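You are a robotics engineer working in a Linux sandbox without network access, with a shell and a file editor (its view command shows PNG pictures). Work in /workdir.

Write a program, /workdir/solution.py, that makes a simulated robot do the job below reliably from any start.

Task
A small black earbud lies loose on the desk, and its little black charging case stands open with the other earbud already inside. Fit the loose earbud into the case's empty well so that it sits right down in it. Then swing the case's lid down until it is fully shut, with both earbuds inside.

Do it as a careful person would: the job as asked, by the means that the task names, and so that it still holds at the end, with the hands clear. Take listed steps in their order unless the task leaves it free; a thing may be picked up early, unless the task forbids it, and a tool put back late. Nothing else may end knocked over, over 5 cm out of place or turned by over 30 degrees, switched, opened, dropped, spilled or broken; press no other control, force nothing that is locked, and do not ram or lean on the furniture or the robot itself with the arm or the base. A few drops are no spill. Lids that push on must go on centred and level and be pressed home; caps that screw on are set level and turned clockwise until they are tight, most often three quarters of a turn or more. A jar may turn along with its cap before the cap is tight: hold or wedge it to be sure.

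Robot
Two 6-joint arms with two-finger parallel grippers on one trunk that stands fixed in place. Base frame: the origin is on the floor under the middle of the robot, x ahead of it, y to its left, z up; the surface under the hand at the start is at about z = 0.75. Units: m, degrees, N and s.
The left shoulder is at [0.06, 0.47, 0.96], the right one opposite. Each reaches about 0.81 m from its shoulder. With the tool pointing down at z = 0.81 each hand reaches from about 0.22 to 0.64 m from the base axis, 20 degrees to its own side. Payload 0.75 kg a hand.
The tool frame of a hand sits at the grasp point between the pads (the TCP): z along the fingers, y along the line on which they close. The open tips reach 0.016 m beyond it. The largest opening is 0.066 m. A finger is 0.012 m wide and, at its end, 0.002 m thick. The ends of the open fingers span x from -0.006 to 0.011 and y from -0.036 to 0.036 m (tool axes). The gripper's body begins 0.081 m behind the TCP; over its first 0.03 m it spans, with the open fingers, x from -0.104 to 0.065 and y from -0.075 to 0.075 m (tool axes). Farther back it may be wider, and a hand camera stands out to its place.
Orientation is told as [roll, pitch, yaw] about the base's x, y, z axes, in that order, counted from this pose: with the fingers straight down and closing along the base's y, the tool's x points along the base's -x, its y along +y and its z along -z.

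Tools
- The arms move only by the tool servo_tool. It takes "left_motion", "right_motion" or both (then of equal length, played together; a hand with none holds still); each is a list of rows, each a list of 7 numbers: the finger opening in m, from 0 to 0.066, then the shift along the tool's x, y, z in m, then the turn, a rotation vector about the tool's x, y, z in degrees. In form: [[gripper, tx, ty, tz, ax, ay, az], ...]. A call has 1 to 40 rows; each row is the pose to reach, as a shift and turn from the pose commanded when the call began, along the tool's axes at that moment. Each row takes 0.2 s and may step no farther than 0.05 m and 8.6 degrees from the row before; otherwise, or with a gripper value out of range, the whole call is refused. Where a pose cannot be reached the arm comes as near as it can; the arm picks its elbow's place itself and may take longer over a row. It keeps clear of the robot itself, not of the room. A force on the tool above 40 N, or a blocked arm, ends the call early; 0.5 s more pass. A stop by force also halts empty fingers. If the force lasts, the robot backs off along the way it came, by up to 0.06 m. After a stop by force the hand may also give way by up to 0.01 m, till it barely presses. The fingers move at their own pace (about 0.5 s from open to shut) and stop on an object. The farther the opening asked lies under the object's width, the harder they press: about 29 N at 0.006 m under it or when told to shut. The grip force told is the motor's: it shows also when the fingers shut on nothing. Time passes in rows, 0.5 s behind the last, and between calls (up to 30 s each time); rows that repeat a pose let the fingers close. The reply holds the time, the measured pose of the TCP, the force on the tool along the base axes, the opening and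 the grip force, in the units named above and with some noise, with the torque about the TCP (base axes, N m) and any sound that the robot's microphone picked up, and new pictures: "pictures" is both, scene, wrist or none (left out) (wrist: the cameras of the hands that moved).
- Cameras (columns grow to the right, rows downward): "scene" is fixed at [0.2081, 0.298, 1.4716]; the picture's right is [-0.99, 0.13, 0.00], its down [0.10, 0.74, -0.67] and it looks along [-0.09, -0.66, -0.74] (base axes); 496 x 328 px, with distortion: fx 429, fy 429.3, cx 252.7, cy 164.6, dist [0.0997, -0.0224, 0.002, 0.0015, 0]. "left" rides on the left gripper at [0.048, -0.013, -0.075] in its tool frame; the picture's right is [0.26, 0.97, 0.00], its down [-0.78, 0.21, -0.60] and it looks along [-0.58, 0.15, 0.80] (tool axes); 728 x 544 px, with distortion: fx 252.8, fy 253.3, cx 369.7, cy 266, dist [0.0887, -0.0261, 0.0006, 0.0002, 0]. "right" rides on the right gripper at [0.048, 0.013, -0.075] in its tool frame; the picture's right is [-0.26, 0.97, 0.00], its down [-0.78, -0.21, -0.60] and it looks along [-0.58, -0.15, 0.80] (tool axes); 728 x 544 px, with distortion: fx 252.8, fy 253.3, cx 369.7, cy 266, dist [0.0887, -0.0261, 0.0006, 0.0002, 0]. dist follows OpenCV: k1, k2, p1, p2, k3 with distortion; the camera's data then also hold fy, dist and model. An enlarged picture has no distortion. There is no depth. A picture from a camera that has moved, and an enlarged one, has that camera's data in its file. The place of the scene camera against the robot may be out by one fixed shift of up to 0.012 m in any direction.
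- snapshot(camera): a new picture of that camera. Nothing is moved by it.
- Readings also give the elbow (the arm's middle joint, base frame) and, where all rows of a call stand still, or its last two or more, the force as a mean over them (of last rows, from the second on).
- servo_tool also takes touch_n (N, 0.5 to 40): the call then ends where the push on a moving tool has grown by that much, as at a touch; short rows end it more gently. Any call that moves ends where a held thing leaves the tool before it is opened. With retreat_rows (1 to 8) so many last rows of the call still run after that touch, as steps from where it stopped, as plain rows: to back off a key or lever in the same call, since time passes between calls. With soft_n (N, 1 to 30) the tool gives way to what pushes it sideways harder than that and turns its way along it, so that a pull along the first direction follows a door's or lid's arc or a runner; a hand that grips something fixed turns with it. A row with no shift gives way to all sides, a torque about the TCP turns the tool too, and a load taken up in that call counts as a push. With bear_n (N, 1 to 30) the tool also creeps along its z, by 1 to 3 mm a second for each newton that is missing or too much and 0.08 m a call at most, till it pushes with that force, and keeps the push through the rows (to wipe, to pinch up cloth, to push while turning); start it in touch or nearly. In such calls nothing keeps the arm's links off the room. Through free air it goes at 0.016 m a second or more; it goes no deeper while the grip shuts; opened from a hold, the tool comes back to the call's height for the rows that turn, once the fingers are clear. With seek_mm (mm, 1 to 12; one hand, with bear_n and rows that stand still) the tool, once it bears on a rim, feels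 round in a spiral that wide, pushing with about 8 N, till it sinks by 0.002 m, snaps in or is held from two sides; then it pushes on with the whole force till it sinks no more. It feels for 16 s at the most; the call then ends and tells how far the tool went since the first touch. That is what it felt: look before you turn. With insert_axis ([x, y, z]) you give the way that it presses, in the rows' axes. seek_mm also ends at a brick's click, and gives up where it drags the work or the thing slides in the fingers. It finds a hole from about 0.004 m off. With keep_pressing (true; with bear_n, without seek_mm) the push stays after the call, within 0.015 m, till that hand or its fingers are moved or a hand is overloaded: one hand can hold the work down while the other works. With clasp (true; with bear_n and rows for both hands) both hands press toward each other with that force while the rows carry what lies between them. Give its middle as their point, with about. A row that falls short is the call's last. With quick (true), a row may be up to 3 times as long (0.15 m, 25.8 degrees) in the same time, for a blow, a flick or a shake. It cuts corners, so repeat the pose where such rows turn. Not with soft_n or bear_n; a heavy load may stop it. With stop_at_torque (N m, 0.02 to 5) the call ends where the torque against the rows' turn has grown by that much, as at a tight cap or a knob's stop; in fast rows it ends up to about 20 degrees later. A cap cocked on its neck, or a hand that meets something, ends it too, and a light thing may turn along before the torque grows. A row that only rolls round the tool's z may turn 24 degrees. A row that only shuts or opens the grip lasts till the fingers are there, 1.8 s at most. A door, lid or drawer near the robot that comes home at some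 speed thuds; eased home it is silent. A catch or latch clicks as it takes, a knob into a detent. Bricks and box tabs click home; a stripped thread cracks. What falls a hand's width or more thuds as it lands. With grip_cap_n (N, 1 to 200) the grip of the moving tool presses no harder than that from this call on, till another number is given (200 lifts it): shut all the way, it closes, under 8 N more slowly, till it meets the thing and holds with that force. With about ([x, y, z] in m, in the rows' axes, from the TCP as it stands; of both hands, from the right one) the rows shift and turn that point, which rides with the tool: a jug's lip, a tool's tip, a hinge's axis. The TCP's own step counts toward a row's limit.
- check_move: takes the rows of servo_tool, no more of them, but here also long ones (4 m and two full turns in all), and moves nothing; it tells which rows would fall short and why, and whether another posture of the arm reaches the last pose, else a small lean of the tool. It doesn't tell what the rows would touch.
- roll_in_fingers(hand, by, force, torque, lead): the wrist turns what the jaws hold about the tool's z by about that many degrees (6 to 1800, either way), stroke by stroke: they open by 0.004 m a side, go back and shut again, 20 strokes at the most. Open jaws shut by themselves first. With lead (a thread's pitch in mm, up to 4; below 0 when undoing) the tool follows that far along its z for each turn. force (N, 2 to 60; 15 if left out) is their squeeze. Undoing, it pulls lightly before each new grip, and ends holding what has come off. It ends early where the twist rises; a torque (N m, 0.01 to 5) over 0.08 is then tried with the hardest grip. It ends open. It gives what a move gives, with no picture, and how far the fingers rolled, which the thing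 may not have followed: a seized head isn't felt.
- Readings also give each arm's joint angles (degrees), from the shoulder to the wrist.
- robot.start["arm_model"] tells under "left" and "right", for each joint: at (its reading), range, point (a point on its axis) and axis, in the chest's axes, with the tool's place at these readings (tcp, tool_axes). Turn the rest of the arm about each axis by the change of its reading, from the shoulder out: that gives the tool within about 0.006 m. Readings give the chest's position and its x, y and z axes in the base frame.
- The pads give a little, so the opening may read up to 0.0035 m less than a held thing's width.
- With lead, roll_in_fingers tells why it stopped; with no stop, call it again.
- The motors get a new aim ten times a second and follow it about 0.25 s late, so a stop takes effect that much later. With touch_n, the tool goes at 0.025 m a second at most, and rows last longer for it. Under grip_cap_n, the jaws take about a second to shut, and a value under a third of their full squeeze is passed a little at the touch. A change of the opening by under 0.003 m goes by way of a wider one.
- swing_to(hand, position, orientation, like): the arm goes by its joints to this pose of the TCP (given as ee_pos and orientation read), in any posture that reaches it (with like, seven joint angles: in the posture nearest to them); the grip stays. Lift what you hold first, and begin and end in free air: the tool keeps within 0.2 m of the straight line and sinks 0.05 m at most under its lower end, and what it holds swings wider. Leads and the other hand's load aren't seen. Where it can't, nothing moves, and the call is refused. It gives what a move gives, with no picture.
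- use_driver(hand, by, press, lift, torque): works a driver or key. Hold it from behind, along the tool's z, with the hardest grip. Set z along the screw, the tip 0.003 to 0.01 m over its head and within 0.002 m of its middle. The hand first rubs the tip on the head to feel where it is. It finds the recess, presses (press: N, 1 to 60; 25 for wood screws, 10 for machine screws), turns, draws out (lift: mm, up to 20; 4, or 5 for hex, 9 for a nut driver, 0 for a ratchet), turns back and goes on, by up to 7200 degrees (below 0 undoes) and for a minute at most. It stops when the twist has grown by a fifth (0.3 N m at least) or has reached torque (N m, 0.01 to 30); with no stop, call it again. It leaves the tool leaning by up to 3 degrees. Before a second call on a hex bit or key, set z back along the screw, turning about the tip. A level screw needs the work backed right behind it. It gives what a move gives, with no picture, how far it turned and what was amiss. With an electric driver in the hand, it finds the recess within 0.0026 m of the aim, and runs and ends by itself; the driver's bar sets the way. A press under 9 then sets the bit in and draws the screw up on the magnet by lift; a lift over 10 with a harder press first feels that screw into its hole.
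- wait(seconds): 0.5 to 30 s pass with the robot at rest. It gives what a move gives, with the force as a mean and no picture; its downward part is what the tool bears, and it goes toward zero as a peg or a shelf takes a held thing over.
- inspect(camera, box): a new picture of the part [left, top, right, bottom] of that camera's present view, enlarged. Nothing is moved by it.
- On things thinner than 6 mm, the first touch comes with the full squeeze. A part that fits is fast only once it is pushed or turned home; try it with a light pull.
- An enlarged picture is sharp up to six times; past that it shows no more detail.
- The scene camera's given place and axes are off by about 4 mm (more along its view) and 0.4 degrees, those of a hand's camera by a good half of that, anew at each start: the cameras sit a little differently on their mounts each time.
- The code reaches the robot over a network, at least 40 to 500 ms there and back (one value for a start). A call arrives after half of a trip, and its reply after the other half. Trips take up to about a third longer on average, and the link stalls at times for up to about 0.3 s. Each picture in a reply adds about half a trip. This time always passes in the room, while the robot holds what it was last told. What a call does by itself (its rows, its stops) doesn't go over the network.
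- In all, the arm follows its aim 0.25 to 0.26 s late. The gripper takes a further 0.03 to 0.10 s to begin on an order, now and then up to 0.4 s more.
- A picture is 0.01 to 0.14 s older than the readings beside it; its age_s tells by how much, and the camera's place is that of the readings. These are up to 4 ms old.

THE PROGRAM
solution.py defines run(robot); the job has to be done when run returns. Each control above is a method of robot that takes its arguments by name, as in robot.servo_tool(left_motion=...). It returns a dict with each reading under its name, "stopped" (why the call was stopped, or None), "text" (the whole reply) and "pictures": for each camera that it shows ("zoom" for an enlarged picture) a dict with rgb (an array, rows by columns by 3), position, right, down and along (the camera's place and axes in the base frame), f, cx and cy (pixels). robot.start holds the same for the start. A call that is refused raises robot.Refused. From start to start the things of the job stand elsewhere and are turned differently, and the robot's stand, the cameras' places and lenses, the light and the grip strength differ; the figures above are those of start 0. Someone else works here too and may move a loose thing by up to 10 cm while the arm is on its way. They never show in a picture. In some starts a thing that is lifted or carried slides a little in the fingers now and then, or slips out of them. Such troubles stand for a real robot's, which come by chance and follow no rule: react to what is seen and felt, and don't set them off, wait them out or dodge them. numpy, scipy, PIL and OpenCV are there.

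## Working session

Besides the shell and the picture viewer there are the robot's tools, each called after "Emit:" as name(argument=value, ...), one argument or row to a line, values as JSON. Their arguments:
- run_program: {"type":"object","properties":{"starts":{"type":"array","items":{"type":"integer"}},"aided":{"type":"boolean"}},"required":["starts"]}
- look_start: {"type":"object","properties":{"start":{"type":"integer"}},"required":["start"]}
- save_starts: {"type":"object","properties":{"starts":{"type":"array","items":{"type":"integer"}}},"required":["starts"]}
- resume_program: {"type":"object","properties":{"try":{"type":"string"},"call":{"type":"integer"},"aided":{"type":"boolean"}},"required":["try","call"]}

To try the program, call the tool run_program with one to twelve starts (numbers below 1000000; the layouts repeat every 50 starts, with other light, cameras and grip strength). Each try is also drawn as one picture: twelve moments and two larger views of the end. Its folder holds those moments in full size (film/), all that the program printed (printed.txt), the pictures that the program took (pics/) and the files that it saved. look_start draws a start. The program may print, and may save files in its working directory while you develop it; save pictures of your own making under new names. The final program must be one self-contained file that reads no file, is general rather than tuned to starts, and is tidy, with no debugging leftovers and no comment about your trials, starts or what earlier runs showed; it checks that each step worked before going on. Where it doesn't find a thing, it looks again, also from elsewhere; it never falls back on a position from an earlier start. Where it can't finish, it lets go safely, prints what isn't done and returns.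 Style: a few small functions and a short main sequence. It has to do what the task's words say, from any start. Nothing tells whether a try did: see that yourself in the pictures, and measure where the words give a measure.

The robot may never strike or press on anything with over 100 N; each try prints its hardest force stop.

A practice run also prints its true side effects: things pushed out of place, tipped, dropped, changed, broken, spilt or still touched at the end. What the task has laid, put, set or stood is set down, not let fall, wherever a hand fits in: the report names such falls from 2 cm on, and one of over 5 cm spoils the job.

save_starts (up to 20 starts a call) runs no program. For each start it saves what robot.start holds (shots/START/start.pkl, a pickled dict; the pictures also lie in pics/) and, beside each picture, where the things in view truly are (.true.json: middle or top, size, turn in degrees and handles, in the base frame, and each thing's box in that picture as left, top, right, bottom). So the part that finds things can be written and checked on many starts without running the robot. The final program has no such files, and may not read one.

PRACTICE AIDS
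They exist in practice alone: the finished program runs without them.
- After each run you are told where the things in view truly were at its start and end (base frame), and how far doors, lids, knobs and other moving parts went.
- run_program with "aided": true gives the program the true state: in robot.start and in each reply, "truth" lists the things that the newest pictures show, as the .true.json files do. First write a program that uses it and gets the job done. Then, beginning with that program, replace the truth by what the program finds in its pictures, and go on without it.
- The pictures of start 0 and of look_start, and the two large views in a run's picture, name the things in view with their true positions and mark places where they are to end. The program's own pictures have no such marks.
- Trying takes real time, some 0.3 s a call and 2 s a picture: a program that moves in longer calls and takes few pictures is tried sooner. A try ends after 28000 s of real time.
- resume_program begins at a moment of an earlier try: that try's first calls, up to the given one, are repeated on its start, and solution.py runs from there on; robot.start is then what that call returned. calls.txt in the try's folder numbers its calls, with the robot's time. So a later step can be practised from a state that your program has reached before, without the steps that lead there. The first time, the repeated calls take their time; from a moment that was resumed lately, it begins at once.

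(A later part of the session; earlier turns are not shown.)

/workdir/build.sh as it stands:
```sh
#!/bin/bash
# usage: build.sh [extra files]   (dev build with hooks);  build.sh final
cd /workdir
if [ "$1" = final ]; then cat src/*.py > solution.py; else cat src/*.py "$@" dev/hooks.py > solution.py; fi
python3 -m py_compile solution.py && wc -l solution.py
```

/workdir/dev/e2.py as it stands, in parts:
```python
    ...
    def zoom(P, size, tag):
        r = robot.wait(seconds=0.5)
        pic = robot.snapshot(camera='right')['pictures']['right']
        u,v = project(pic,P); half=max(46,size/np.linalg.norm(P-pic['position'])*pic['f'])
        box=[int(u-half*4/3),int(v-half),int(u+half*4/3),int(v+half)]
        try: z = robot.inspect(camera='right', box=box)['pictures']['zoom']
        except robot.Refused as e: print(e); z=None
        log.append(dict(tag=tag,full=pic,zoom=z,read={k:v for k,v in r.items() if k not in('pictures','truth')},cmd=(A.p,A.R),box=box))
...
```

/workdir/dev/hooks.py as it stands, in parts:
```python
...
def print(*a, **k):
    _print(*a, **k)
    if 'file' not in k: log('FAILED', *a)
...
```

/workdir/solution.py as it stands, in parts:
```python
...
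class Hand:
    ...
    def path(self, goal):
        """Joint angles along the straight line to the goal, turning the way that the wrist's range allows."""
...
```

View /workdir/runs/033_start41/film.png

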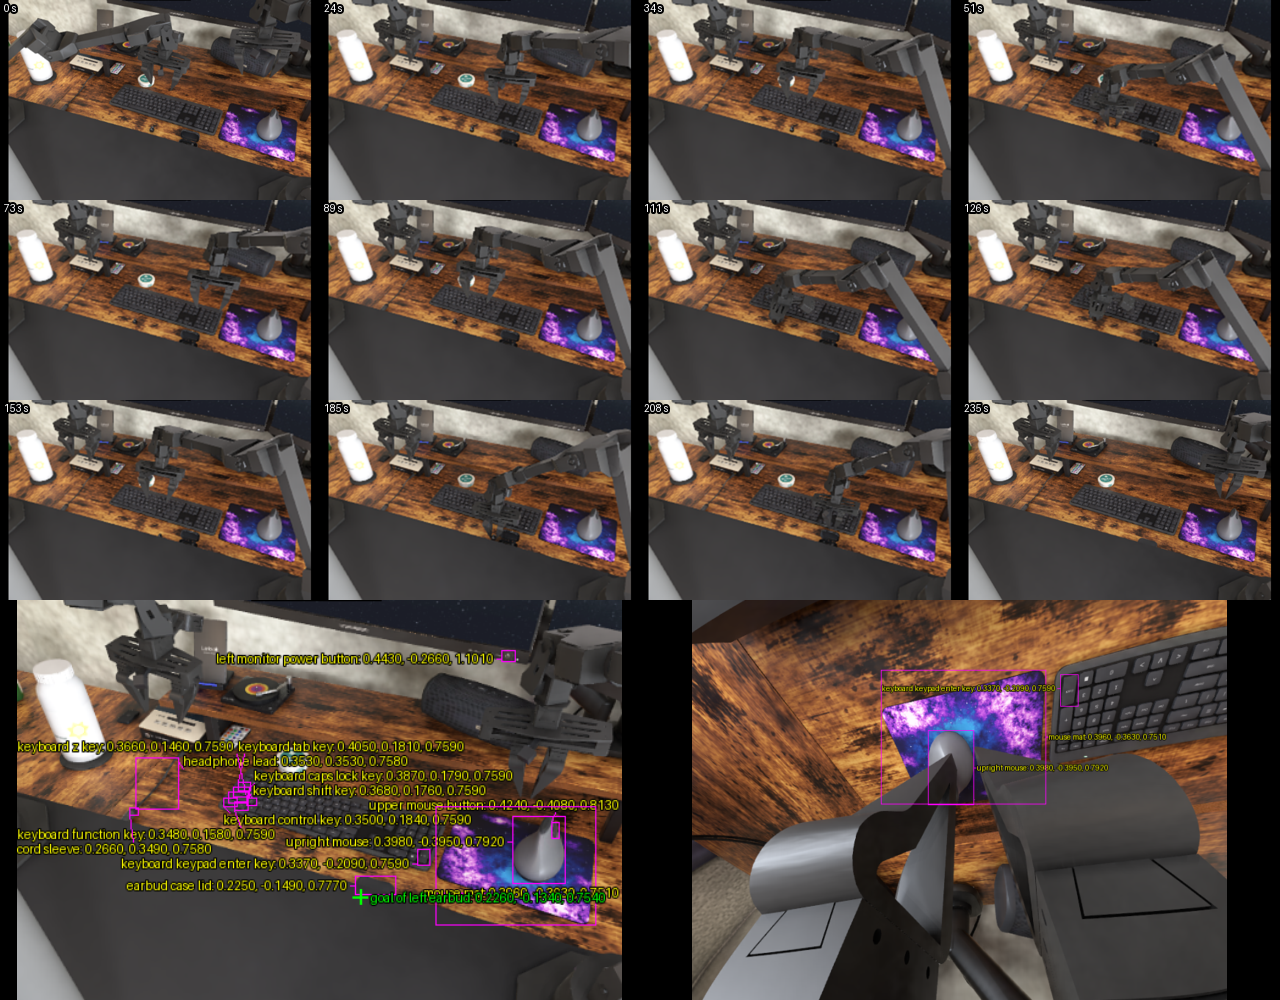

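View /workdir/runs/033_start40/film.png

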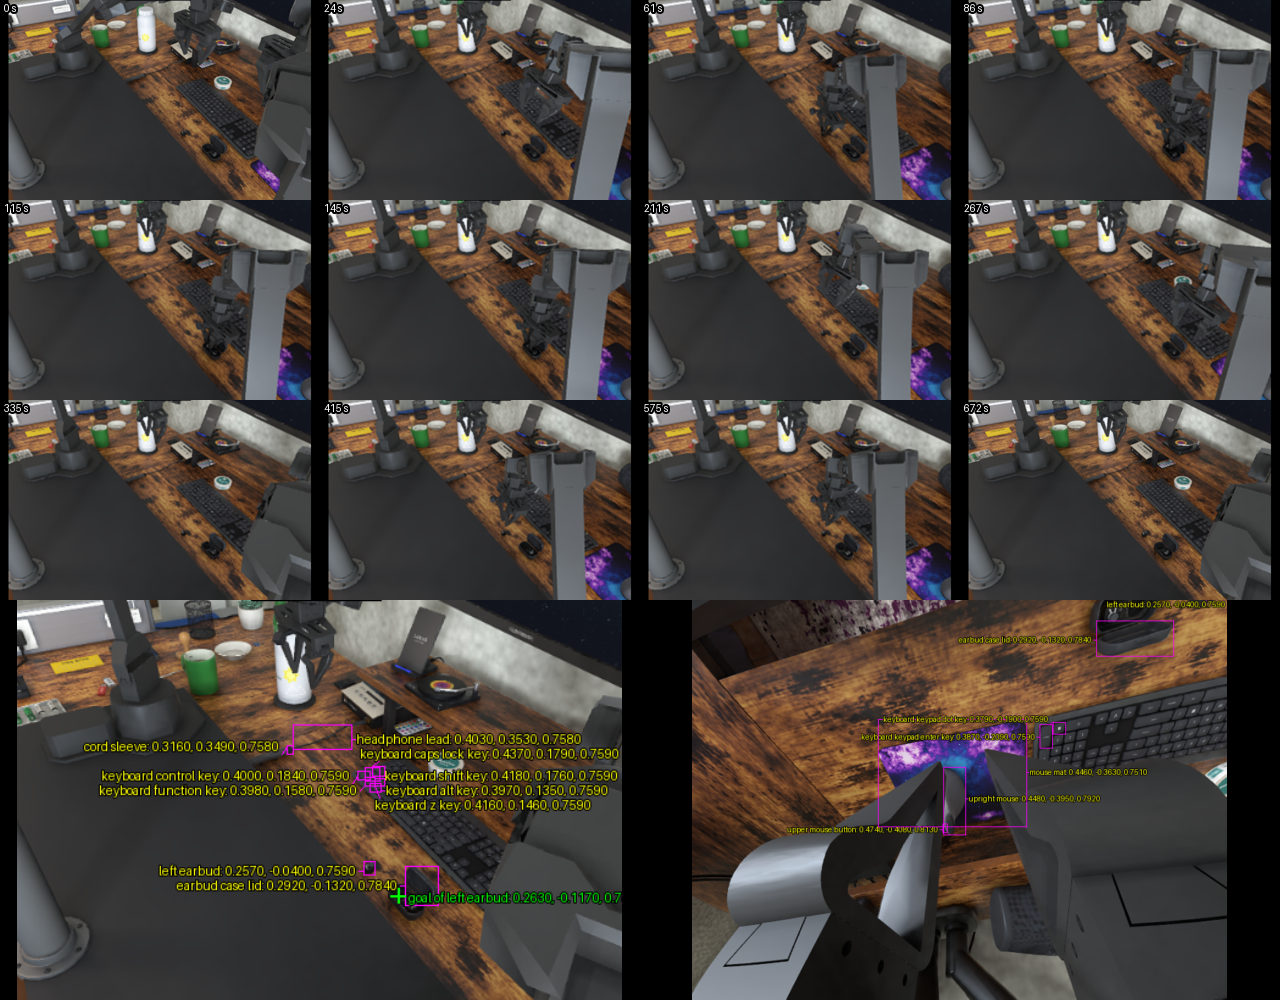

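```bash
cd /workdir && cp -r src dev/src_033 && cat dev/hooks.py && ls dev && cat dev/lg.sh
```

```text
# ================= dev hooks
import pickle as _pk, time as _time
np.set_printoptions(precision=2, suppress=True, linewidth=200)
_out = open('log.txt', 'w'); _views = []; _moves = []; _state = {}
def log(*a):
    print('%6.1f' % _state.get('t', 0), '#%d' % _state.get('n', 0), *a, file=_out); _out.flush()
def P(place): return '[%.1f %.1f %.1f | %.1f %.1f %.1f]' % (*place[:3, 3], *rotvec(place))
def H(place): return '[%.1f %.1f %.1f | yaw %.1f tilt %.1f]' % (*place[:3, 3], yaw(place @ DOWN), tilt(place @ DOWN))
class _Robot:
    def __init__(s, r): s._r = r; s.start = r.start; s.Refused = r.Refused
    def __getattr__(s, name):
        f = getattr(s._r, name)
        def g(**kw):
            r = f(**kw); _state['n'] = _state.get('n', 0) + 1
            if 't' in r: _state['t'] = r['t']; _state['reply'] = r
            if r.get('stopped'): log('STOPPED', r['stopped'], '|', r['text'][:600].replace('\n', ' / '))
            if name == 'check_move': log('check', len(list(kw.values())[0]), 'rows', r['text'][:420].replace('\n', ' / '))
            for line in r.get('text', '').split('\n'):
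                if any(w in line.lower() for w in ('sound', 'click', 'thud', 'heard', 'slip', 'slid')) and not line.startswith('truth'): log('SOUND', line[:200], '|', repr(r.get('heard')))
            if r.get('truth') and r.get('pictures'):
                T = {t['name']: t for t in r['truth']}; _state['truth'] = T
                e, c, l = T.get('left earbud'), T.get('earbud case'), T.get('earbud case lid')
                log('   truth', e and (e.get('centre'), e.get('yaw'), e.get('tilt')), c and (c.get('centre'), c.get('yaw'), c.get('tilt')), l and l.get('now'))
            return r
        return g
_move = Hand.move
def _mv(s, goal, *a, **k):
    d = distance(s.place, goal); way = s.path(goal); _move(s, goal, *a, **k)
    _moves.append(dict(side=s.side, start=way[0], a=way[-2], b=way[-1], got=s.joints.copy(), touching=bool(k.get('touching')), t=_state.get('t'), J=s.arm.forward(s.joints)[1],
                       friction=s.arm.friction.copy()))
    log('move', s.side[0], H(goal), 'd %.1f' % d, 'err', s.place[:3, 3] - goal[:3, 3], rotvec(s.place @ inv(goal)), 'F', _state['reply'][s.side + '_wrist_force'])
Hand.move = _mv
_so = Hand.set_opening
def _s(s, o, *a, **k):
    _so(s, o, *a, **k); log('opening', o, '->', s.opening, _state['reply'][s.side + '_gripper_force'], H(s.place))
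Hand.set_opening = _s
def _rec(kind, view, shape, guess, res):
    key = id(view.picture)
    ok, enc = cv2.imencode('.jpg', view.picture['rgb'][..., ::-1], [cv2.IMWRITE_JPEG_QUALITY, 97])
    _views.append(dict(kind=kind, n=_state.get('n', 0), pic={k: v for k, v in view.picture.items() if k != 'rgb'}, jpg=enc, camera=view.camera.copy(), hidden=list(view.hidden),
                       shape=[tuple(p) for p in shape], guess=guess, res=res, truth={k: v for k, v in _state.get('truth', {}).items() if 'earbud' in k}))
_locate = locate
def locate(view, shape, guess, *a, **k):
    res = _locate(view, shape, guess, *a, **k); _rec('locate', view, shape, guess, res)
    log('locate v%d' % (len(_views) - 1), len(shape), 'share %.2f' % res[0], P(res[1]), 'vs guess', P(inv(guess) @ res[1]))
    return res
_search = search
def search(view, shape, *a, **k):
    t = _time.process_time(); res = _search(view, shape, *a, **k); _rec('search', view, shape, None, res[0])
    log('search v%d' % (len(_views) - 1), len(shape), '%.1fs' % (_time.process_time() - t), *['%.2f %s' % (s, P(p)) for s, p in res[:4]])
    return res
_print = print
def print(*a, **k):
    _print(*a, **k)
    if 'file' not in k: log('FAILED', *a)
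_look_into = look_into
def look_into(hand, case):
    c, off = _look_into(hand, case); log('in well', 'None' if off is None else '1 ' + P(off)); return c, off
_lih = look_in_hand
def look_in_hand(hand):
    _lih(hand); log('held', P(hand.held))
    if _state.get('case') is not None: log('off', P(inv(_state.pop('case') @ WELL) @ hand.place @ hand.held))
_lac = look_at_case
def look_at_case(hand, case, radius):
    c = _lac(hand, case, radius); _state['case'] = c if radius < 10 else None; return c
_og = other_grip
def other_grip(hand, bud, case):
    g = _og(hand, bud, case); log('other grip', hand.side, g is not None and (H(bud @ g), 'room %.1f' % room(hand, g, bud, case))); return g
_run = run
def run(robot):
    try: _run(_Robot(robot))
    except Exception:
        import traceback; log(traceback.format_exc()); raise
    finally: _pk.dump(_views, open('views.pkl', 'wb')); _pk.dump(_moves, open('moves.pkl', 'wb'))
ba.py
base0.py
budpar.pkl
casepar.pkl
cover.py
drop.py
e1.py
e10.py
e2.py
e3.py
e4.py
e5.py
e6.py
e7.py
e8.py
e9.py
ev.sh
fail.py
far.py
fing.py
fit3.py
fitcase.py
fitfinger.py
fitmodel.py
held.sh
holds.py
hooks.py
kin.py
lg.sh
map.py
meas1.py
meas2.py
meas3.py
merits.py
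miss.py
mont.py
shares.py
show.py
src_023
src_029
src_030
src_033
sub.py
sv_bench.py
sv_collect.py
sv_eval.py
sv_eval2.py
t_f.py
t_fr.py
t_id.py
t_id2.py
t_id3.py
t_id4.py
t_j.py
t_multi.py
t_multi2.py
t_mv.py
t_plat.py
t_plat2.py
t_plat3.py
t_plat4.py
t_tips2.py
t_vis.py
vis0.py
#!/bin/bash
# usage: lg.sh run [pattern]   compact log
f=$(ls -d /workdir/runs/$1/ | tail -1)log.txt
cut -c8-${W:-200} $f | sed 's/#[0-9]*    truth/truth/; s/ F \[.*//' | awk '/^truth/{if($0==p)next;p=$0}{print}' | grep -E "${2:-.}"
```

```bash
cd /workdir && cp solution.py dev/final_033.py && ./build.sh && python3 - <<'E'
from PIL import Image, ImageDraw
import glob,os
fs=sorted(glob.glob('runs/033_start40/pics/*zoom.png'))
print(len(fs),[os.path.basename(f)[:3] for f in fs[:70]])
sel=fs[10:58]
W,Hh=200,150
m=Image.new('RGB',(8*W,6*Hh))
for k,f in enumerate(sel):
    im=Image.open(f).convert('RGB').resize((W,Hh)); ImageDraw.Draw(im).text((2,2),os.path.basename(f)[:3],fill='yellow'); m.paste(im,(W*(k%8),Hh*(k//8)))
m.save('/tmp/m.png')
E
```

```text
937 solution.py
173 ['005', '006', '008', '011', '012', '015', '016', '019', '020', '022', '028', '031', '033', '036', '038', '042', '046', '047', '051', '052', '055', '056', '058', '059', '062', '063', '065', '066', '069', '070', '072', '073', '076', '077', '079', '080', '083', '084', '086', '087', '090', '091', '093', '094', '097', '098', '100', '101', '104', '105', '136', '137', '138', '141', '142', '144', '145', '146', '152', '154', '157', '159', '161', '163', '165', '168', '170', '172', '182', '183']
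```

View /tmp/m.png

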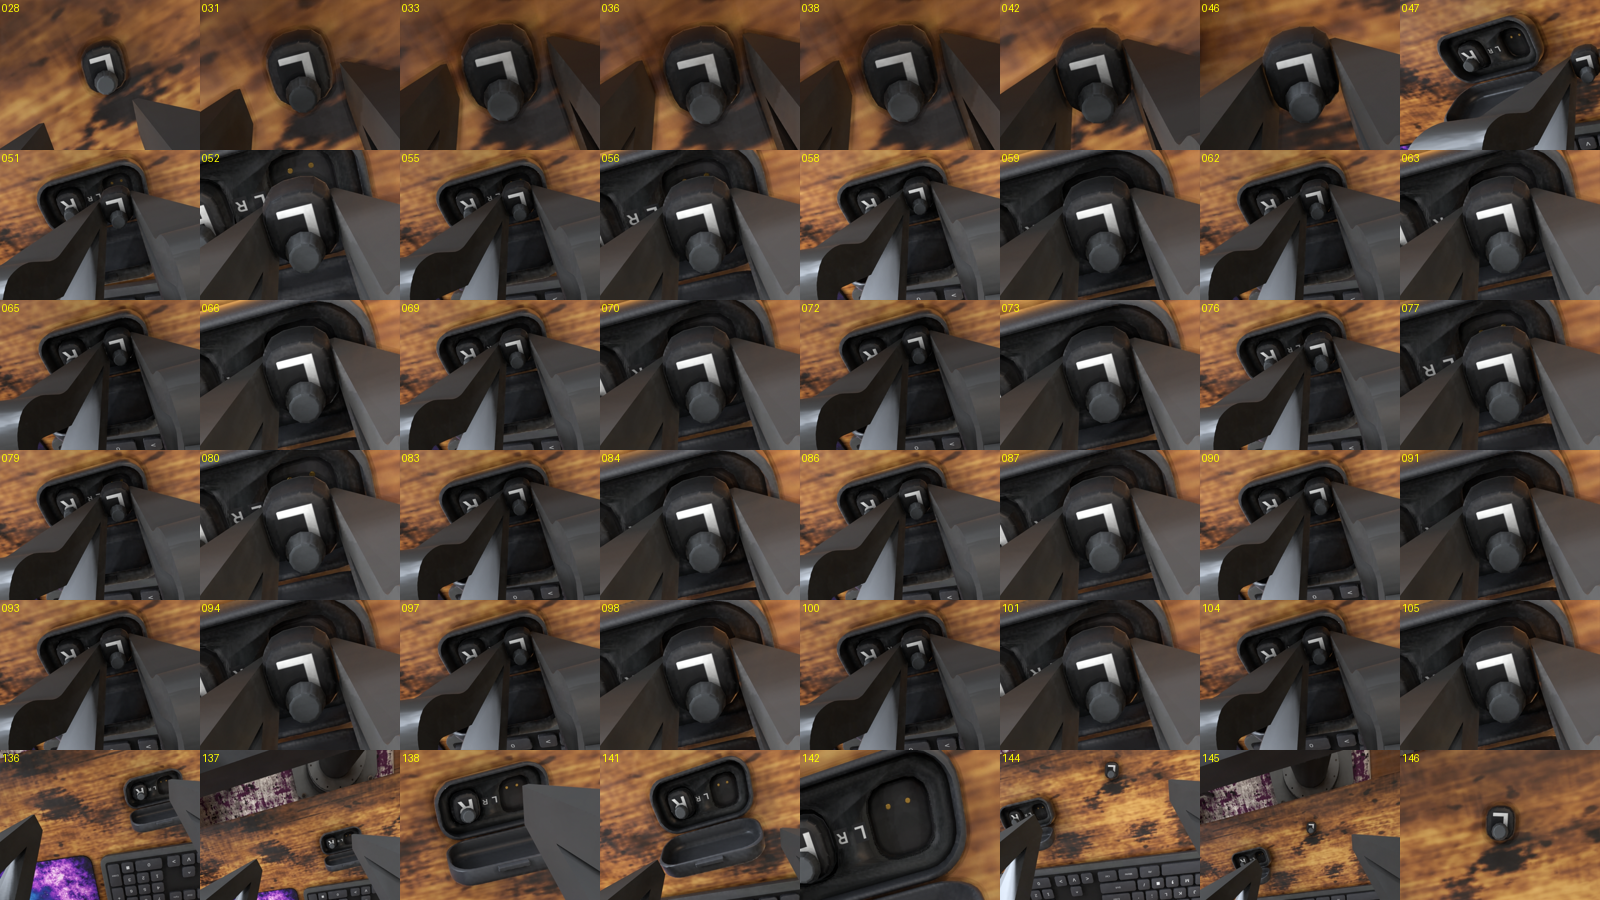

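Emit:
run_program(
  starts=[40],
  aided=true,
)

```text
start 40: the program ran to its end; ended at 858 s after 483 calls; force stops 0; side effects: none; picture: runs/034_start40/film.png
truly, at the start (base frame, m): left earbud middle [0.257, -0.035, 0.759], turned -105.0 degrees; left earbud well top [0.28, -0.135, 0.754], turned -88.0 degrees; earbud case lid middle [0.309, -0.15, 0.784], turned to 105.0 degrees (shut 0.0, open 105.0); left monitor power button middle [0.493, -0.266, 1.101], slid to -0.0 (shut 0.0, open 0.002); keyboard right alt key middle [0.389, -0.01, 0.759], slid to -0.0 (shut 0.0, open 0.002); keyboard menu key middle [0.387, -0.038, 0.759], slid to -0.0 (shut 0.0, open 0.002); keyboard right control key middle [0.386, -0.066, 0.759], slid to -0.0 (shut 0.0, open 0.002); right monitor middle [0.356, -0.529, 1.235], turned to -0.0 degrees (shut 0.0, open 14.0); keyboard slash key middle [0.407, -0.021, 0.759], slid to -0.0 (shut 0.0, open 0.002); keyboard dot key middle [0.408, -0.002, 0.759], slid to -0.0 (shut 0.0, open 0.002); keyboard right shift key middle [0.405, -0.055, 0.759], slid to -0.0 (shut 0.0, open 0.002); keyboard left arrow key middle [0.384, -0.093, 0.759], slid to -0.0 (shut 0.0, open 0.002); keyboard comma key middle [0.409, 0.016, 0.759], slid to -0.0 (shut 0.0, open 0.002); keyboard space key middle [0.393, 0.064, 0.759], slid to -0.0 (shut 0.0, open 0.002); keyboard m key middle [0.41, 0.035, 0.759], slid to -0.0 (shut 0.0, open 0.002); keyboard down arrow key middle [0.383, -0.112, 0.759], slid to -0.0 (shut 0.0, open 0.002)
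truly, at the end (base frame, m): left earbud middle [0.329, -0.012, 0.759], turned -106.0 degrees; left earbud well top [0.289, -0.116, 0.754], turned -82.0 degrees; earbud case lid middle [0.319, -0.128, 0.784], turned to 105.0 degrees (shut 0.0, open 105.0); cord sleeve middle [0.316, 0.349, 0.758], turned -87.0 degrees; upper mouse button middle [0.474, -0.408, 0.813], slid to -0.0 (shut 0.0, open 0.001); keyboard control key middle [0.4, 0.184, 0.759], slid to -0.0 (shut 0.0, open 0.002); upright mouse middle [0.448, -0.395, 0.792], turned -102.0 degrees; keyboard function key middle [0.398, 0.158, 0.759], slid to -0.0 (shut 0.0, open 0.002); keyboard shift key middle [0.418, 0.176, 0.759], slid to -0.0 (shut 0.0, open 0.002); keyboard keypad enter key middle [0.387, -0.209, 0.759], slid to -0.0 (shut 0.0, open 0.002); mouse mat middle [0.446, -0.363, 0.751], turned -94.0 degrees; headphone lead middle [0.403, 0.353, 0.758]; keyboard alt key middle [0.397, 0.135, 0.759], slid to -0.0 (shut 0.0, open 0.002); keyboard keypad dot key middle [0.379, -0.19, 0.759], slid to -0.0 (shut 0.0, open 0.002); keyboard caps lock key middle [0.437, 0.179, 0.759], slid to -0.0 (shut 0.0, open 0.002); keyboard z key middle [0.416, 0.146, 0.759], slid to -0.0 (shut 0.0, open 0.002)
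truly, parts that move: earbud case lid turns from 0 (shut) to 105 (open) degrees: 105 at the start, 104.1 to 105 on the way, 105 at the end; left monitor power button slides from 0 (shut) to 2 (open) mm: -0 at the start, -0 to -0 on the way, -0 at the end; keyboard right alt key slides from 0 (shut) to 2 (open) mm: -0 at the start, -0 to -0 on the way, -0 at the end; keyboard menu key slides from 0 (shut) to 2 (open) mm: -0 at the start, -0 to -0 on the way, -0 at the end; keyboard right control key slides from 0 (shut) to 2 (open) mm: -0 at the start, -0 to -0 on the way, -0 at the end; right monitor turns from 0 (shut) to 14 (open) degrees: -0 at the start, -0 to -0 on the way, -0 at the end; keyboard slash key slides from 0 (shut) to 2 (open) mm: -0 at the start, -0 to -0 on the way, -0 at the end; keyboard dot key slides from 0 (shut) to 2 (open) mm: -0 at the start, -0 to -0 on the way, -0 at the end
Trouble: the earbud is not to be seen as and where it should be
Trouble: the earbud does not go into the well
Trouble: the earbud does not go into the well
Trouble: the earbud does not go into the well
Trouble: the hand does not come to rest over the earbud
Trouble: the hand does not come to rest over the earbud
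Trouble: the hand does not come to rest over the earbud
Not done: the earbud is not in its well and the lid is not shut
```

```bash
cd /workdir && W=170 dev/lg.sh 034_start40 'move|off|held|FAILED|opening' | sed -n 1,110p
```

```text
#2 move l [300.0 250.0 970.0 | yaw 0.0 tilt 0.0] d 264.6 err [-0.98  0.14 -5.19] [-0.2  0.3  0.1]
#3 move r [270.0 -190.0 900.0 | yaw 0.0 tilt 15.0] d 180.3 err [ 0.34 -0.22 -0.33] [-0.29 -0.    0.38]
#3 opening 66 -> 66.0 0.1 [270.3 -190.2 899.7 | yaw 0.3 tilt 15.0]
#7 move r [269.9 -127.4 903.7 | yaw 0.4 tilt 17.2] d 60.0 err [ 0.26 -0.87 -0.15] [-0.32  0.02 -0.07]
#10 move r [307.3 -135.6 804.3 | yaw -0.6 tilt 6.0] d 106.3 err [0.68 0.14 0.51] [-0.11 -0.01 -0.06]
#13 move r [270.0 -30.0 900.0 | yaw 0.0 tilt 15.0] d 147.2 err [-0.2  -1.24  0.69] [-0.29  0.13  0.2 ]
#13 opening 66 -> 66.0 0.0 [269.8 -31.2 900.7 | yaw 0.2 tilt 15.1]
#17 opening 26.0 -> 26.3 0.0 [270.3 -30.8 901.4 | yaw -0.1 tilt 16.3]
#19 opening 24.0 -> 23.8 0.0 [270.4 -30.7 901.5 | yaw -0.1 tilt 16.3]
#20 move r [259.3 -29.6 811.4 | yaw -16.6 tilt 6.0] d 90.8 err [ 0.77 -0.74 -0.53] [-0.14  0.12 -0.27]
#22 FAILED Trouble: the earbud is not to be seen as and where it should be
#24 move r [260.1 -30.0 871.3 | yaw -16.8 tilt 6.1] d 60.0 err [-0.13 -0.25 -2.01] [-0.18  0.05  0.22]
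#25 move r [300.0 -330.0 970.0 | yaw 0.0 tilt 0.0] d 318.7 err [-1.68  0.58 -3.01] [ 0.47 -0.01 -0.47]
#27 move l [300.0 250.0 970.0 | yaw 0.0 tilt 0.0] d 3.7 err [-1.98  0.7  -2.19] [-0.   0.3  0.1]
#28 move r [270.0 -190.0 900.0 | yaw 0.0 tilt 15.0] d 157.3 err [-0.86 -0.21  1.  ] [ 0.23 -0.02 -0.01]
#29 opening 66 -> 65.9 0.0 [269.1 -190.2 901.1 | yaw 0.0 tilt 15.1]
#33 move r [304.5 -134.6 805.2 | yaw -0.3 tilt 6.0] d 116.6 err [0.09 0.23 0.82] [-0.07 -0.06  0.23]
#36 move r [270.0 -30.0 900.0 | yaw 0.0 tilt 15.0] d 144.8 err [-0.49 -0.49  0.29] [-0.27  0.14 -0.19]
#36 opening 66 -> 65.9 0.0 [269.5 -30.5 900.3 | yaw -0.2 tilt 15.1]
#40 opening 26.0 -> 26.200000000000003 0.1 [269.4 -30.5 901.0 | yaw -0.1 tilt 15.6]
#42 opening 24.0 -> 24.0 0.0 [270.2 -29.3 901.4 | yaw -0.2 tilt 15.4]
#43 move r [335.4 -5.4 811.3 | yaw -18.3 tilt 6.0] d 113.8 err [ 1.85  0.73 -0.08] [0.04 0.03 0.16]
#45 move r [331.8 -2.1 768.9 | yaw -17.6 tilt 6.0] d 42.7 err [0.79 0.15 3.54] [ 0.02  0.1  -0.18]
#47 move r [331.6 -2.4 768.3 | yaw -17.3 tilt 6.0] d 4.3 err [-0.01  0.71  0.19] [ 0.14 -0.06 -0.09]
#49 move r [331.3 -2.3 753.5 | yaw -17.1 tilt 6.0] d 15.3 err [-0.58  0.62  0.33] [0.26 0.08 0.25]
#51 opening 9.7 -> 14.7 33.1 [330.6 -1.9 753.9 | yaw -16.9 tilt 6.1]
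#52 move r [330.6 -1.9 765.9 | yaw -16.9 tilt 6.1] d 12.0 err [-0.95 -1.48 -3.61] [-0.35  0.21  0.04]
#53 held [-1.4 -1.2 6.3 | -124.1 124.4 -6.6]
#54 move r [295.1 -80.6 779.6 | yaw -16.9 tilt 6.3] d 86.4 err [ 1.13  1.36 -0.42] [ 0.3  -0.23  0.1 ]
#55 move r [294.7 -80.7 779.6 | yaw 0.3 tilt 6.0] d 2.2 err [-1.   -1.93 -1.67] [-0.6  -0.08  0.21]
#56 held [-1.4 -1.2 6.2 | -124.1 124.6 -6.6]
#58 move r [279.9 -92.2 779.9 | yaw 0.2 tilt 5.9] d 16.8 err [ 0.19  0.98 -0.1 ] [ 0.14 -0.17 -0.09]
#59 move r [280.2 -127.2 779.9 | yaw 0.2 tilt 5.9] d 36.0 err [-0.18 -0.15 -1.29] [ 0.05 -0.07  0.02]
#61 held [-1.4 -1.3 6.1 | -123.9 124.1 -6.5]
#61 off [-0.1 -0.1 21.1 | -0.0 -0.3 -0.4]
#62 move r [280.2 -127.5 769.6 | yaw 0.6 tilt 6.2] d 9.1 err [0.48 0.48 1.24] [ 0.18  0.1  -0.21]
#64 held [-1.4 -1.2 6.1 | -123.9 124.2 -6.7]
#64 off [-0.2 0.9 13.3 | -0.2 0.4 -0.3]
#65 move r [279.7 -127.5 759.1 | yaw 0.6 tilt 6.2] d 12.0 err [ 0.36 -0.34  3.24] [ 0.08 -0.04 -0.08]
#67 held [-1.4 -1.3 6.1 | -123.9 124.2 -6.6]
#67 off [0.7 0.7 4.8 | 0.0 0.2 -0.3]
#68 move r [279.9 -127.0 769.9 | yaw 0.6 tilt 6.2] d 7.3 err [-0.22 -1.39  0.43] [ 0.04  0.12 -0.21]
#70 held [-1.4 -1.2 6.2 | -123.8 124.4 -6.8]
#70 off [1.2 -0.4 12.8 | -0.1 0.3 0.0]
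#71 move r [280.1 -127.1 769.7 | yaw 0.3 tilt 6.2] d 1.5 err [-0.86 -0.41  0.09] [-0.26  0.09  0.13]
#73 held [-1.4 -1.2 6.2 | -123.8 124.4 -6.9]
#73 off [0.7 -0.8 11.9 | -0.1 -0.4 0.0]
#74 move r [280.3 -127.0 759.1 | yaw 0.4 tilt 6.3] d 10.8 err [0.34 1.2  3.24] [ 0.06 -0.24  0.01]
#76 held [-1.4 -1.2 6.1 | -123.8 124.4 -6.8]
#76 off [0.0 -0.1 4.7 | 0.3 0.0 -0.1]
#77 move r [280.9 -125.8 769.7 | yaw 0.4 tilt 6.2] d 7.3 err [-0.11  0.32 -0.61] [-0.12 -0.26  0.  ]
#79 held [-1.4 -1.2 6.2 | -123.8 124.5 -7.0]
#79 off [-0.3 0.1 11.4 | 0.2 0.0 0.1]
#80 move r [280.9 -126.1 759.1 | yaw 0.4 tilt 6.2] d 10.2 err [-0.32  1.06  3.21] [0.29 0.22 0.16]
#82 held [-1.4 -1.2 6.1 | -123.7 124.4 -7.0]
#82 off [-0.1 -0.8 5.0 | 0.0 0.3 0.1]
#83 move r [281.6 -125.2 769.7 | yaw 0.3 tilt 6.4] d 7.0 err [0.23 0.78 1.04] [0.16 0.13 0.08]
#85 held [-1.4 -1.2 6.2 | -123.8 124.6 -7.1]
#85 off [-0.6 0.1 13.2 | -0.3 0.4 0.2]
#86 move r [281.7 -125.3 758.9 | yaw 0.2 tilt 6.2] d 12.0 err [0.9  0.25 3.21] [ 0.24 -0.12  0.1 ]
#88 held [-1.4 -1.2 6.1 | -123.8 124.5 -6.8]
#88 off [0.9 0.7 4.7 | 0.2 0.0 -0.0]
#89 move r [282.2 -124.2 769.8 | yaw 0.2 tilt 6.2] d 7.4 err [-0.34 -1.64 -0.49] [-0.18  0.07  0.11]
#91 held [-1.4 -1.2 6.2 | -123.8 124.5 -6.9]
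#91 off [0.8 -0.0 11.7 | -0.1 -0.2 0.1]
#92 move r [282.1 -125.0 758.8 | yaw 0.2 tilt 6.2] d 10.5 err [0.37 0.46 3.59] [ 0.12 -0.19 -0.36]
#94 held [-1.4 -1.2 6.1 | -123.7 124.5 -6.8]
#94 off [0.3 0.5 4.7 | 0.2 0.2 -0.4]
#95 move r [282.3 -124.2 769.7 | yaw 0.1 tilt 6.2] d 7.3 err [0.29 0.47 0.63] [ 0.11 -0.12 -0.03]
#97 held [-1.4 -1.2 6.1 | -123.8 124.6 -6.9]
#97 off [-0.3 0.4 12.5 | 0.1 0.1 -0.0]
#98 move r [282.4 -124.2 759.1 | yaw 0.0 tilt 6.2] d 11.3 err [-0.27 -0.47  3.55] [-0.09 -0.01 -0.  ]
#100 held [-1.4 -1.2 6.1 | -123.7 124.5 -7.0]
#100 off [0.7 -0.6 4.9 | 0.1 0.1 -0.0]
#101 move r [283.0 -123.7 769.5 | yaw 0.0 tilt 6.3] d 7.2 err [-0.01  0.77 -1.02] [-0.01  0.03  0.03]
#103 held [-1.4 -1.2 6.2 | -123.7 124.6 -7.0]
#103 off [-0.5 -0.2 11.1 | -0.2 0.0 0.1]
#104 move r [283.0 -123.9 759.0 | yaw -0.1 tilt 6.2] d 9.9 err [-0.3   0.35  3.52] [ 0.29 -0.01  0.03]
#106 held [-1.4 -1.2 6.1 | -123.7 124.5 -6.8]
#106 off [0.3 -0.2 5.0 | -0.0 0.1 -0.1]
#106 FAILED Trouble: the earbud does not go into the well
#108 move r [283.0 -123.7 769.5 | yaw 0.0 tilt 6.3] d 6.7 err [-0.72 -0.86 -0.42] [-0.16  0.11 -0.07]
#109 move r [282.3 -124.2 769.7 | yaw 0.1 tilt 6.2] d 0.6 err [-0.05  0.05  0.24] [0.11 0.01 0.16]
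#110 move r [282.2 -124.2 769.8 | yaw 0.2 tilt 6.2] d 0.1 err [-0.37 -0.5   0.53] [-0.07  0.24 -0.01]
#111 move r [281.6 -125.2 769.7 | yaw 0.3 tilt 6.4] d 0.8 err [0.16 0.44 0.72] [-0.1   0.03 -0.11]
#112 move r [280.9 -125.8 769.7 | yaw 0.4 tilt 6.2] d 1.5 err [ 1.12 -0.15 -0.01] [ 0.09 -0.41  0.17]
#113 move r [280.1 -127.1 769.7 | yaw 0.3 tilt 6.2] d 2.3 err [-0.42  1.56  0.41] [ 0.38  0.01 -0.27]
#114 move r [279.9 -127.0 769.9 | yaw 0.6 tilt 6.2] d 1.5 err [ 0.51 -0.78  0.2 ] [-0.24 -0.07  0.19]
#115 move r [280.2 -127.5 769.6 | yaw 0.6 tilt 6.2] d 0.6 err [ 0.46 -0.05 -0.16] [ 0.14  0.16 -0.02]
#116 move r [280.2 -127.2 779.9 | yaw 0.2 tilt 5.9] d 10.4 err [-0.4   0.07 -0.08] [ 0.12  0.06 -0.1 ]
#117 move r [279.9 -92.2 779.9 | yaw 0.2 tilt 5.9] d 34.9 err [ 0.72 -0.97  0.12] [-0.08  0.16 -0.08]
#118 move r [294.7 -80.7 779.6 | yaw 0.3 tilt 6.0] d 18.7 err [-1.34  0.59 -0.63] [-0.03  0.07  0.25]
#119 move r [295.1 -80.6 779.6 | yaw -16.9 tilt 6.3] d 1.9 err [-0.2  -0.85 -0.64] [-0.27 -0.02 -0.13]
#120 move r [330.6 -1.9 765.9 | yaw -16.9 tilt 6.1] d 88.2 err [0.61 0.26 1.08] [-0.22 -0.   -0.17]
#121 move r [330.9 -1.0 763.7 | yaw -17.1 tilt 6.2] d 3.4 err [0.56 0.27 0.53] [-0.03 -0.14  0.  ]
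#122 move r [330.9 -1.0 751.2 | yaw -17.1 tilt 6.2] d 13.0 err [-0.59  0.93  2.06] [ 0.25  0.09 -0.02]
#123 opening 22.7 -> 22.700000000000003 0.0 [330.9 0.9 753.2 | yaw -17.1 tilt 6.3]
#124 move r [330.9 0.9 813.2 | yaw -17.1 tilt 6.3] d 60.0 err [-0.43 -0.72 -3.2 ] [-0.06  0.12  0.11]
#125 move r [330.5 0.2 870.0 | yaw -17.0 tilt 6.4] d 60.0 err [-0.6  -0.82  0.29] [-0.1   0.03 -0.09]
#127 move r [300.0 -330.0 970.0 | yaw 0.0 tilt 0.0] d 345.4 err [-1.47  0.36 -2.22] [ 0.49 -0.15 -0.07]
#129 move l [300.0 250.0 970.0 | yaw 0.0 tilt 0.0] d 1.4 err [-0.37  0.04  0.6 ] [-0.2 -0.1  0.1]
#130 move r [270.0 -190.0 900.0 | yaw 0.0 tilt 15.0] d 157.8 err [-0.46 -0.51  1.9 ] [ 0.22 -0.05 -0.  ]
#131 opening 66 -> 65.8 0.1 [269.7 -190.3 902.1 | yaw 0.0 tilt 15.0]
#135 move r [308.2 -131.3 805.1 | yaw -1.0 tilt 6.0] d 120.1 err [ 0.18 -0.13  0.92] [ 0.01 -0.02  0.22]
#138 move r [270.0 -30.0 900.0 | yaw 0.0 tilt 15.0] d 143.4 err [1.57 0.03 0.77] [-0.2  -0.11 -0.23]
#138 opening 66 -> 65.8 0.1 [271.6 -30.0 900.8 | yaw -0.3 tilt 14.9]
#142 opening 26.0 -> 25.8 0.1 [271.7 -29.5 901.3 | yaw -0.2 tilt 15.4]
#144 opening 24.0 -> 23.7 0.0 [272.0 -29.4 901.4 | yaw -0.2 tilt 15.4]
#145 move r [334.8 -3.1 811.7 | yaw -18.2 tilt 6.0] d 112.6 err [1.81 0.21 0.37] [-0.07  0.08  0.13]
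#147 move r [331.7 -0.8 768.5 | yaw -17.4 tilt 6.0] d 43.8 err [0.19 1.27 0.84] [0.07 0.23 0.  ]
```

```bash
cd /workdir && f=runs/034_start40/log.txt; grep -nE '#(4|5|6) ' $f | cut -c1-220 | head -12; echo; grep -E '#(4[6-9]|5[0-3]) ' $f | cut -c8-220; echo; grep -E '#(6[0-9]|7[0-6]) ' $f | cut -c8-220
```

```text
4:   9.2 #4    truth ([0.257, -0.035, 0.759], -105.0, 0) ([0.28, -0.15, 0.759], -90.0, 0) 105.0
5:   9.2 #4 locate v0 4 share 0.64 [270.3 -187.8 902.9 | 0.3 -165.0 0.4] vs guess [1.0 2.7 -3.0 | 0.0 0.0 -0.0]
6:   9.2 #5    truth ([0.257, -0.035, 0.759], -105.0, 0) ([0.28, -0.15, 0.759], -90.0, 0) 105.0
7:   9.2 #5 search v1 5 3.4s 0.49 [287.2 -159.6 750.0 | -0.0 -0.0 -90.0] 0.47 [289.2 -160.7 750.0 | 0.0 0.0 90.0] 0.43 [297.0 -171.0 750.0 | 0.0 0.0 0.0] 0.42 [297.0 -171.0 750.0 | 0.0 0.0 180.0]
8:   9.2 #5 locate v2 6 share 0.84 [291.5 -157.1 741.8 | -0.2 -3.8 -87.1] vs guess [-2.5 4.3 -8.2 | 2.4 -2.6 2.8]
9:   9.2 #5 locate v3 6 share 0.60 [294.3 -156.5 742.2 | -10.0 -8.6 92.6] vs guess [4.2 -5.1 -7.8 | -11.8 0.9 2.9]
10:   9.2 #5 locate v4 6 share 0.32 [295.4 -170.8 742.0 | -2.9 3.4 0.5] vs guess [-1.6 0.2 -8.0 | -2.9 3.4 0.5]
11:   9.2 #5 locate v5 6 share 0.28 [299.2 -168.0 734.8 | 6.2 19.6 -177.5] vs guess [-2.2 -3.1 -15.2 | -12.6 4.0 1.3]
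12:   9.2 #6    truth ([0.257, -0.035, 0.759], -105.0, 0) ([0.28, -0.15, 0.759], -90.0, 0) 105.0
13:   9.2 #6 locate v6 6 share 0.80 [291.9 -157.0 742.9 | 0.4 -4.3 -87.3] vs guess [0.0 0.5 1.1 | 0.7 0.0 -0.2]

#46    truth ([0.332, -0.01, 0.759], -107.0, 0) None 105.0
#46 locate v37 3 share 0.97 [331.5 -2.1 747.3 | 0.2 0.8 -107.3] vs guess [0.1 -0.3 -0.5 | -0.4 0.5 0.4]
#47 move r [331.6 -2.4 768.3 | yaw -17.3 tilt 6.0] d 4.3 err [-0.01  0.71  0.19] [ 0.14 -0.06 -0.09] F [1.4, 0.2, -0.3]
#48    truth ([0.332, -0.01, 0.759], -107.0, 0) None 105.0
#48 locate v38 3 share 0.98 [331.3 -2.1 747.5 | 0.1 0.3 -107.1] vs guess [-0.2 -0.4 0.2 | -0.2 0.2 0.1]
#49 move r [331.3 -2.3 753.5 | yaw -17.1 tilt 6.0] d 15.3 err [-0.58  0.62  0.33] [0.26 0.08 0.25] F [-1.4, -1.1, -2.0]
#50    truth ([0.332, -0.01, 0.759], -107.0, 0) None 105.0
#50 locate v39 3 share 0.96 [331.2 -2.3 747.4 | 0.0 0.1 -107.0] vs guess [0.1 -0.1 -0.1 | -0.0 0.1 0.2]
#51 opening 9.7 -> 14.7 33.1 [330.6 -1.9 753.9 | yaw -16.9 tilt 6.1]
#52 move r [330.6 -1.9 765.9 | yaw -16.9 tilt 6.1] d 12.0 err [-0.95 -1.48 -3.61] [-0.35  0.21  0.04] F [2.5, 3.7, -2.0]
#53    truth ([0.33, -0.012, 0.768], -106.0, 1) None 105.0
#53 locate v40 3 share 0.95 [329.9 -4.7 756.1 | -0.4 0.1 -106.7] vs guess [0.9 -0.1 0.2 | -0.2 0.2 0.2]
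#53 held [-1.4 -1.2 6.3 | -124.1 124.4 -6.6]

#60    truth ([0.28, -0.135, 0.784], -90.0, 0) ([0.28, -0.15, 0.759], -90.0, 0) 105.0
#60 locate v43 6 share 0.91 [281.4 -143.8 747.3 | 0.4 -0.5 -89.3] vs guess [0.4 0.4 -0.2 | 0.5 -0.1 0.3]
#61    truth ([0.28, -0.135, 0.784], -90.0, 0) ([0.28, -0.15, 0.759], -90.0, 0) 105.0
#61 locate v44 3 share 0.95 [280.8 -128.6 772.4 | -0.3 -0.2 -89.7] vs guess [0.2 -0.1 -0.0 | 0.3 -0.4 -0.1]
#61 held [-1.4 -1.3 6.1 | -123.9 124.1 -6.5]
#61 off [-0.1 -0.1 21.1 | -0.0 -0.3 -0.4]
#62 move r [280.2 -127.5 769.6 | yaw 0.6 tilt 6.2] d 9.1 err [0.48 0.48 1.24] [ 0.18  0.1  -0.21] F [2.7, 5.0, -1.3]
#63    truth ([0.281, -0.135, 0.776], -90.0, 0) ([0.28, -0.15, 0.759], -90.0, 0) 105.0
#63 locate v45 6 share 0.89 [280.7 -143.8 747.6 | 0.1 -0.2 -89.2] vs guess [0.0 -0.4 0.2 | 0.1 -0.1 0.1]
#64    truth ([0.281, -0.135, 0.776], -90.0, 0) ([0.28, -0.15, 0.759], -90.0, 0) 105.0
#64 locate v46 3 share 0.96 [281.3 -128.5 764.8 | 0.2 0.5 -89.5] vs guess [-0.0 -0.0 0.1 | 0.0 0.1 0.1]
#64 held [-1.4 -1.2 6.1 | -123.9 124.2 -6.7]
#64 off [-0.2 0.9 13.3 | -0.2 0.4 -0.3]
#65 move r [279.7 -127.5 759.1 | yaw 0.6 tilt 6.2] d 12.0 err [ 0.36 -0.34  3.24] [ 0.08 -0.04 -0.08] F [0.6, 0.0, 4.0]
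#66    truth ([0.281, -0.136, 0.767], -90.0, 0) ([0.28, -0.15, 0.759], -90.0, 0) 105.0
#66 locate v47 6 share 0.91 [280.8 -143.3 747.7 | -0.1 -0.2 -89.2] vs guess [-0.5 0.2 0.1 | 0.0 -0.1 0.0]
#67    truth ([0.281, -0.136, 0.767], -90.0, 0) ([0.28, -0.149, 0.759], -90.0, 0) 105.0
#67 locate v48 3 share 0.98 [281.3 -128.9 756.4 | 0.2 0.1 -89.4] vs guess [-0.3 0.2 -0.1 | 0.0 0.0 -0.0]
#67 held [-1.4 -1.3 6.1 | -123.9 124.2 -6.6]
#67 off [0.7 0.7 4.8 | 0.0 0.2 -0.3]
#68 move r [279.9 -127.0 769.9 | yaw 0.6 tilt 6.2] d 7.3 err [-0.22 -1.39  0.43] [ 0.04  0.12 -0.21] F [-2.2, -2.6, -2.1]
#69    truth ([0.28, -0.136, 0.775], -90.0, 0) ([0.28, -0.15, 0.759], -90.0, 0) 105.0
#69 locate v49 6 share 0.89 [281.0 -143.3 747.4 | -0.0 -0.1 -89.4] vs guess [0.1 0.2 -0.2 | 0.0 -0.0 -0.2]
#70    truth ([0.28, -0.136, 0.775], -90.0, 0) ([0.28, -0.15, 0.759], -90.0, 0) 105.0
#70 locate v50 3 share 0.91 [280.5 -129.5 764.2 | 0.1 0.3 -89.4] vs guess [-0.2 0.1 -0.0 | 0.1 0.2 0.1]
#70 held [-1.4 -1.2 6.2 | -123.8 124.4 -6.8]
#70 off [1.2 -0.4 12.8 | -0.1 0.3 0.0]
#71 move r [280.1 -127.1 769.7 | yaw 0.3 tilt 6.2] d 1.5 err [-0.86 -0.41  0.09] [-0.26  0.09  0.13] F [0.6, -0.6, -2.8]
#72    truth ([0.28, -0.135, 0.775], -90.0, 1) ([0.28, -0.15, 0.759], -90.0, 0) 105.0
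#72 locate v51 6 share 0.88 [281.3 -143.2 747.5 | 0.2 -0.0 -89.3] vs guess [-0.1 0.3 0.1 | 0.1 0.1 0.1]
#73    truth ([0.28, -0.135, 0.775], -90.0, 1) ([0.28, -0.15, 0.759], -90.0, 0) 105.0
#73 locate v52 3 share 0.93 [280.2 -128.9 763.5 | -0.4 -0.2 -89.3] vs guess [-0.1 0.0 0.0 | 0.0 0.0 0.0]
#73 held [-1.4 -1.2 6.2 | -123.8 124.4 -6.9]
#73 off [0.7 -0.8 11.9 | -0.1 -0.4 0.0]
#74 move r [280.3 -127.0 759.1 | yaw 0.4 tilt 6.3] d 10.8 err [0.34 1.2  3.24] [ 0.06 -0.24  0.01] F [4.1, 5.9, 3.5]
#75    truth ([0.281, -0.134, 0.767], -90.0, 1) ([0.281, -0.149, 0.759], -90.0, 0) 105.0
#75 locate v53 6 share 0.91 [281.8 -142.0 747.5 | -0.1 0.2 -89.3] vs guess [-1.3 0.6 -0.1 | -0.2 0.1 0.0]
#76    truth ([0.281, -0.134, 0.767], -90.0, 1) ([0.281, -0.148, 0.759], -90.0, 0) 105.0
#76 locate v54 3 share 0.97 [281.6 -127.0 756.2 | 0.3 -0.2 -89.3] vs guess [-0.2 -0.0 0.1 | -0.0 0.0 0.0]
#76 held [-1.4 -1.2 6.1 | -123.8 124.4 -6.8]
#76 off [0.0 -0.1 4.7 | 0.3 0.0 -0.1]
```

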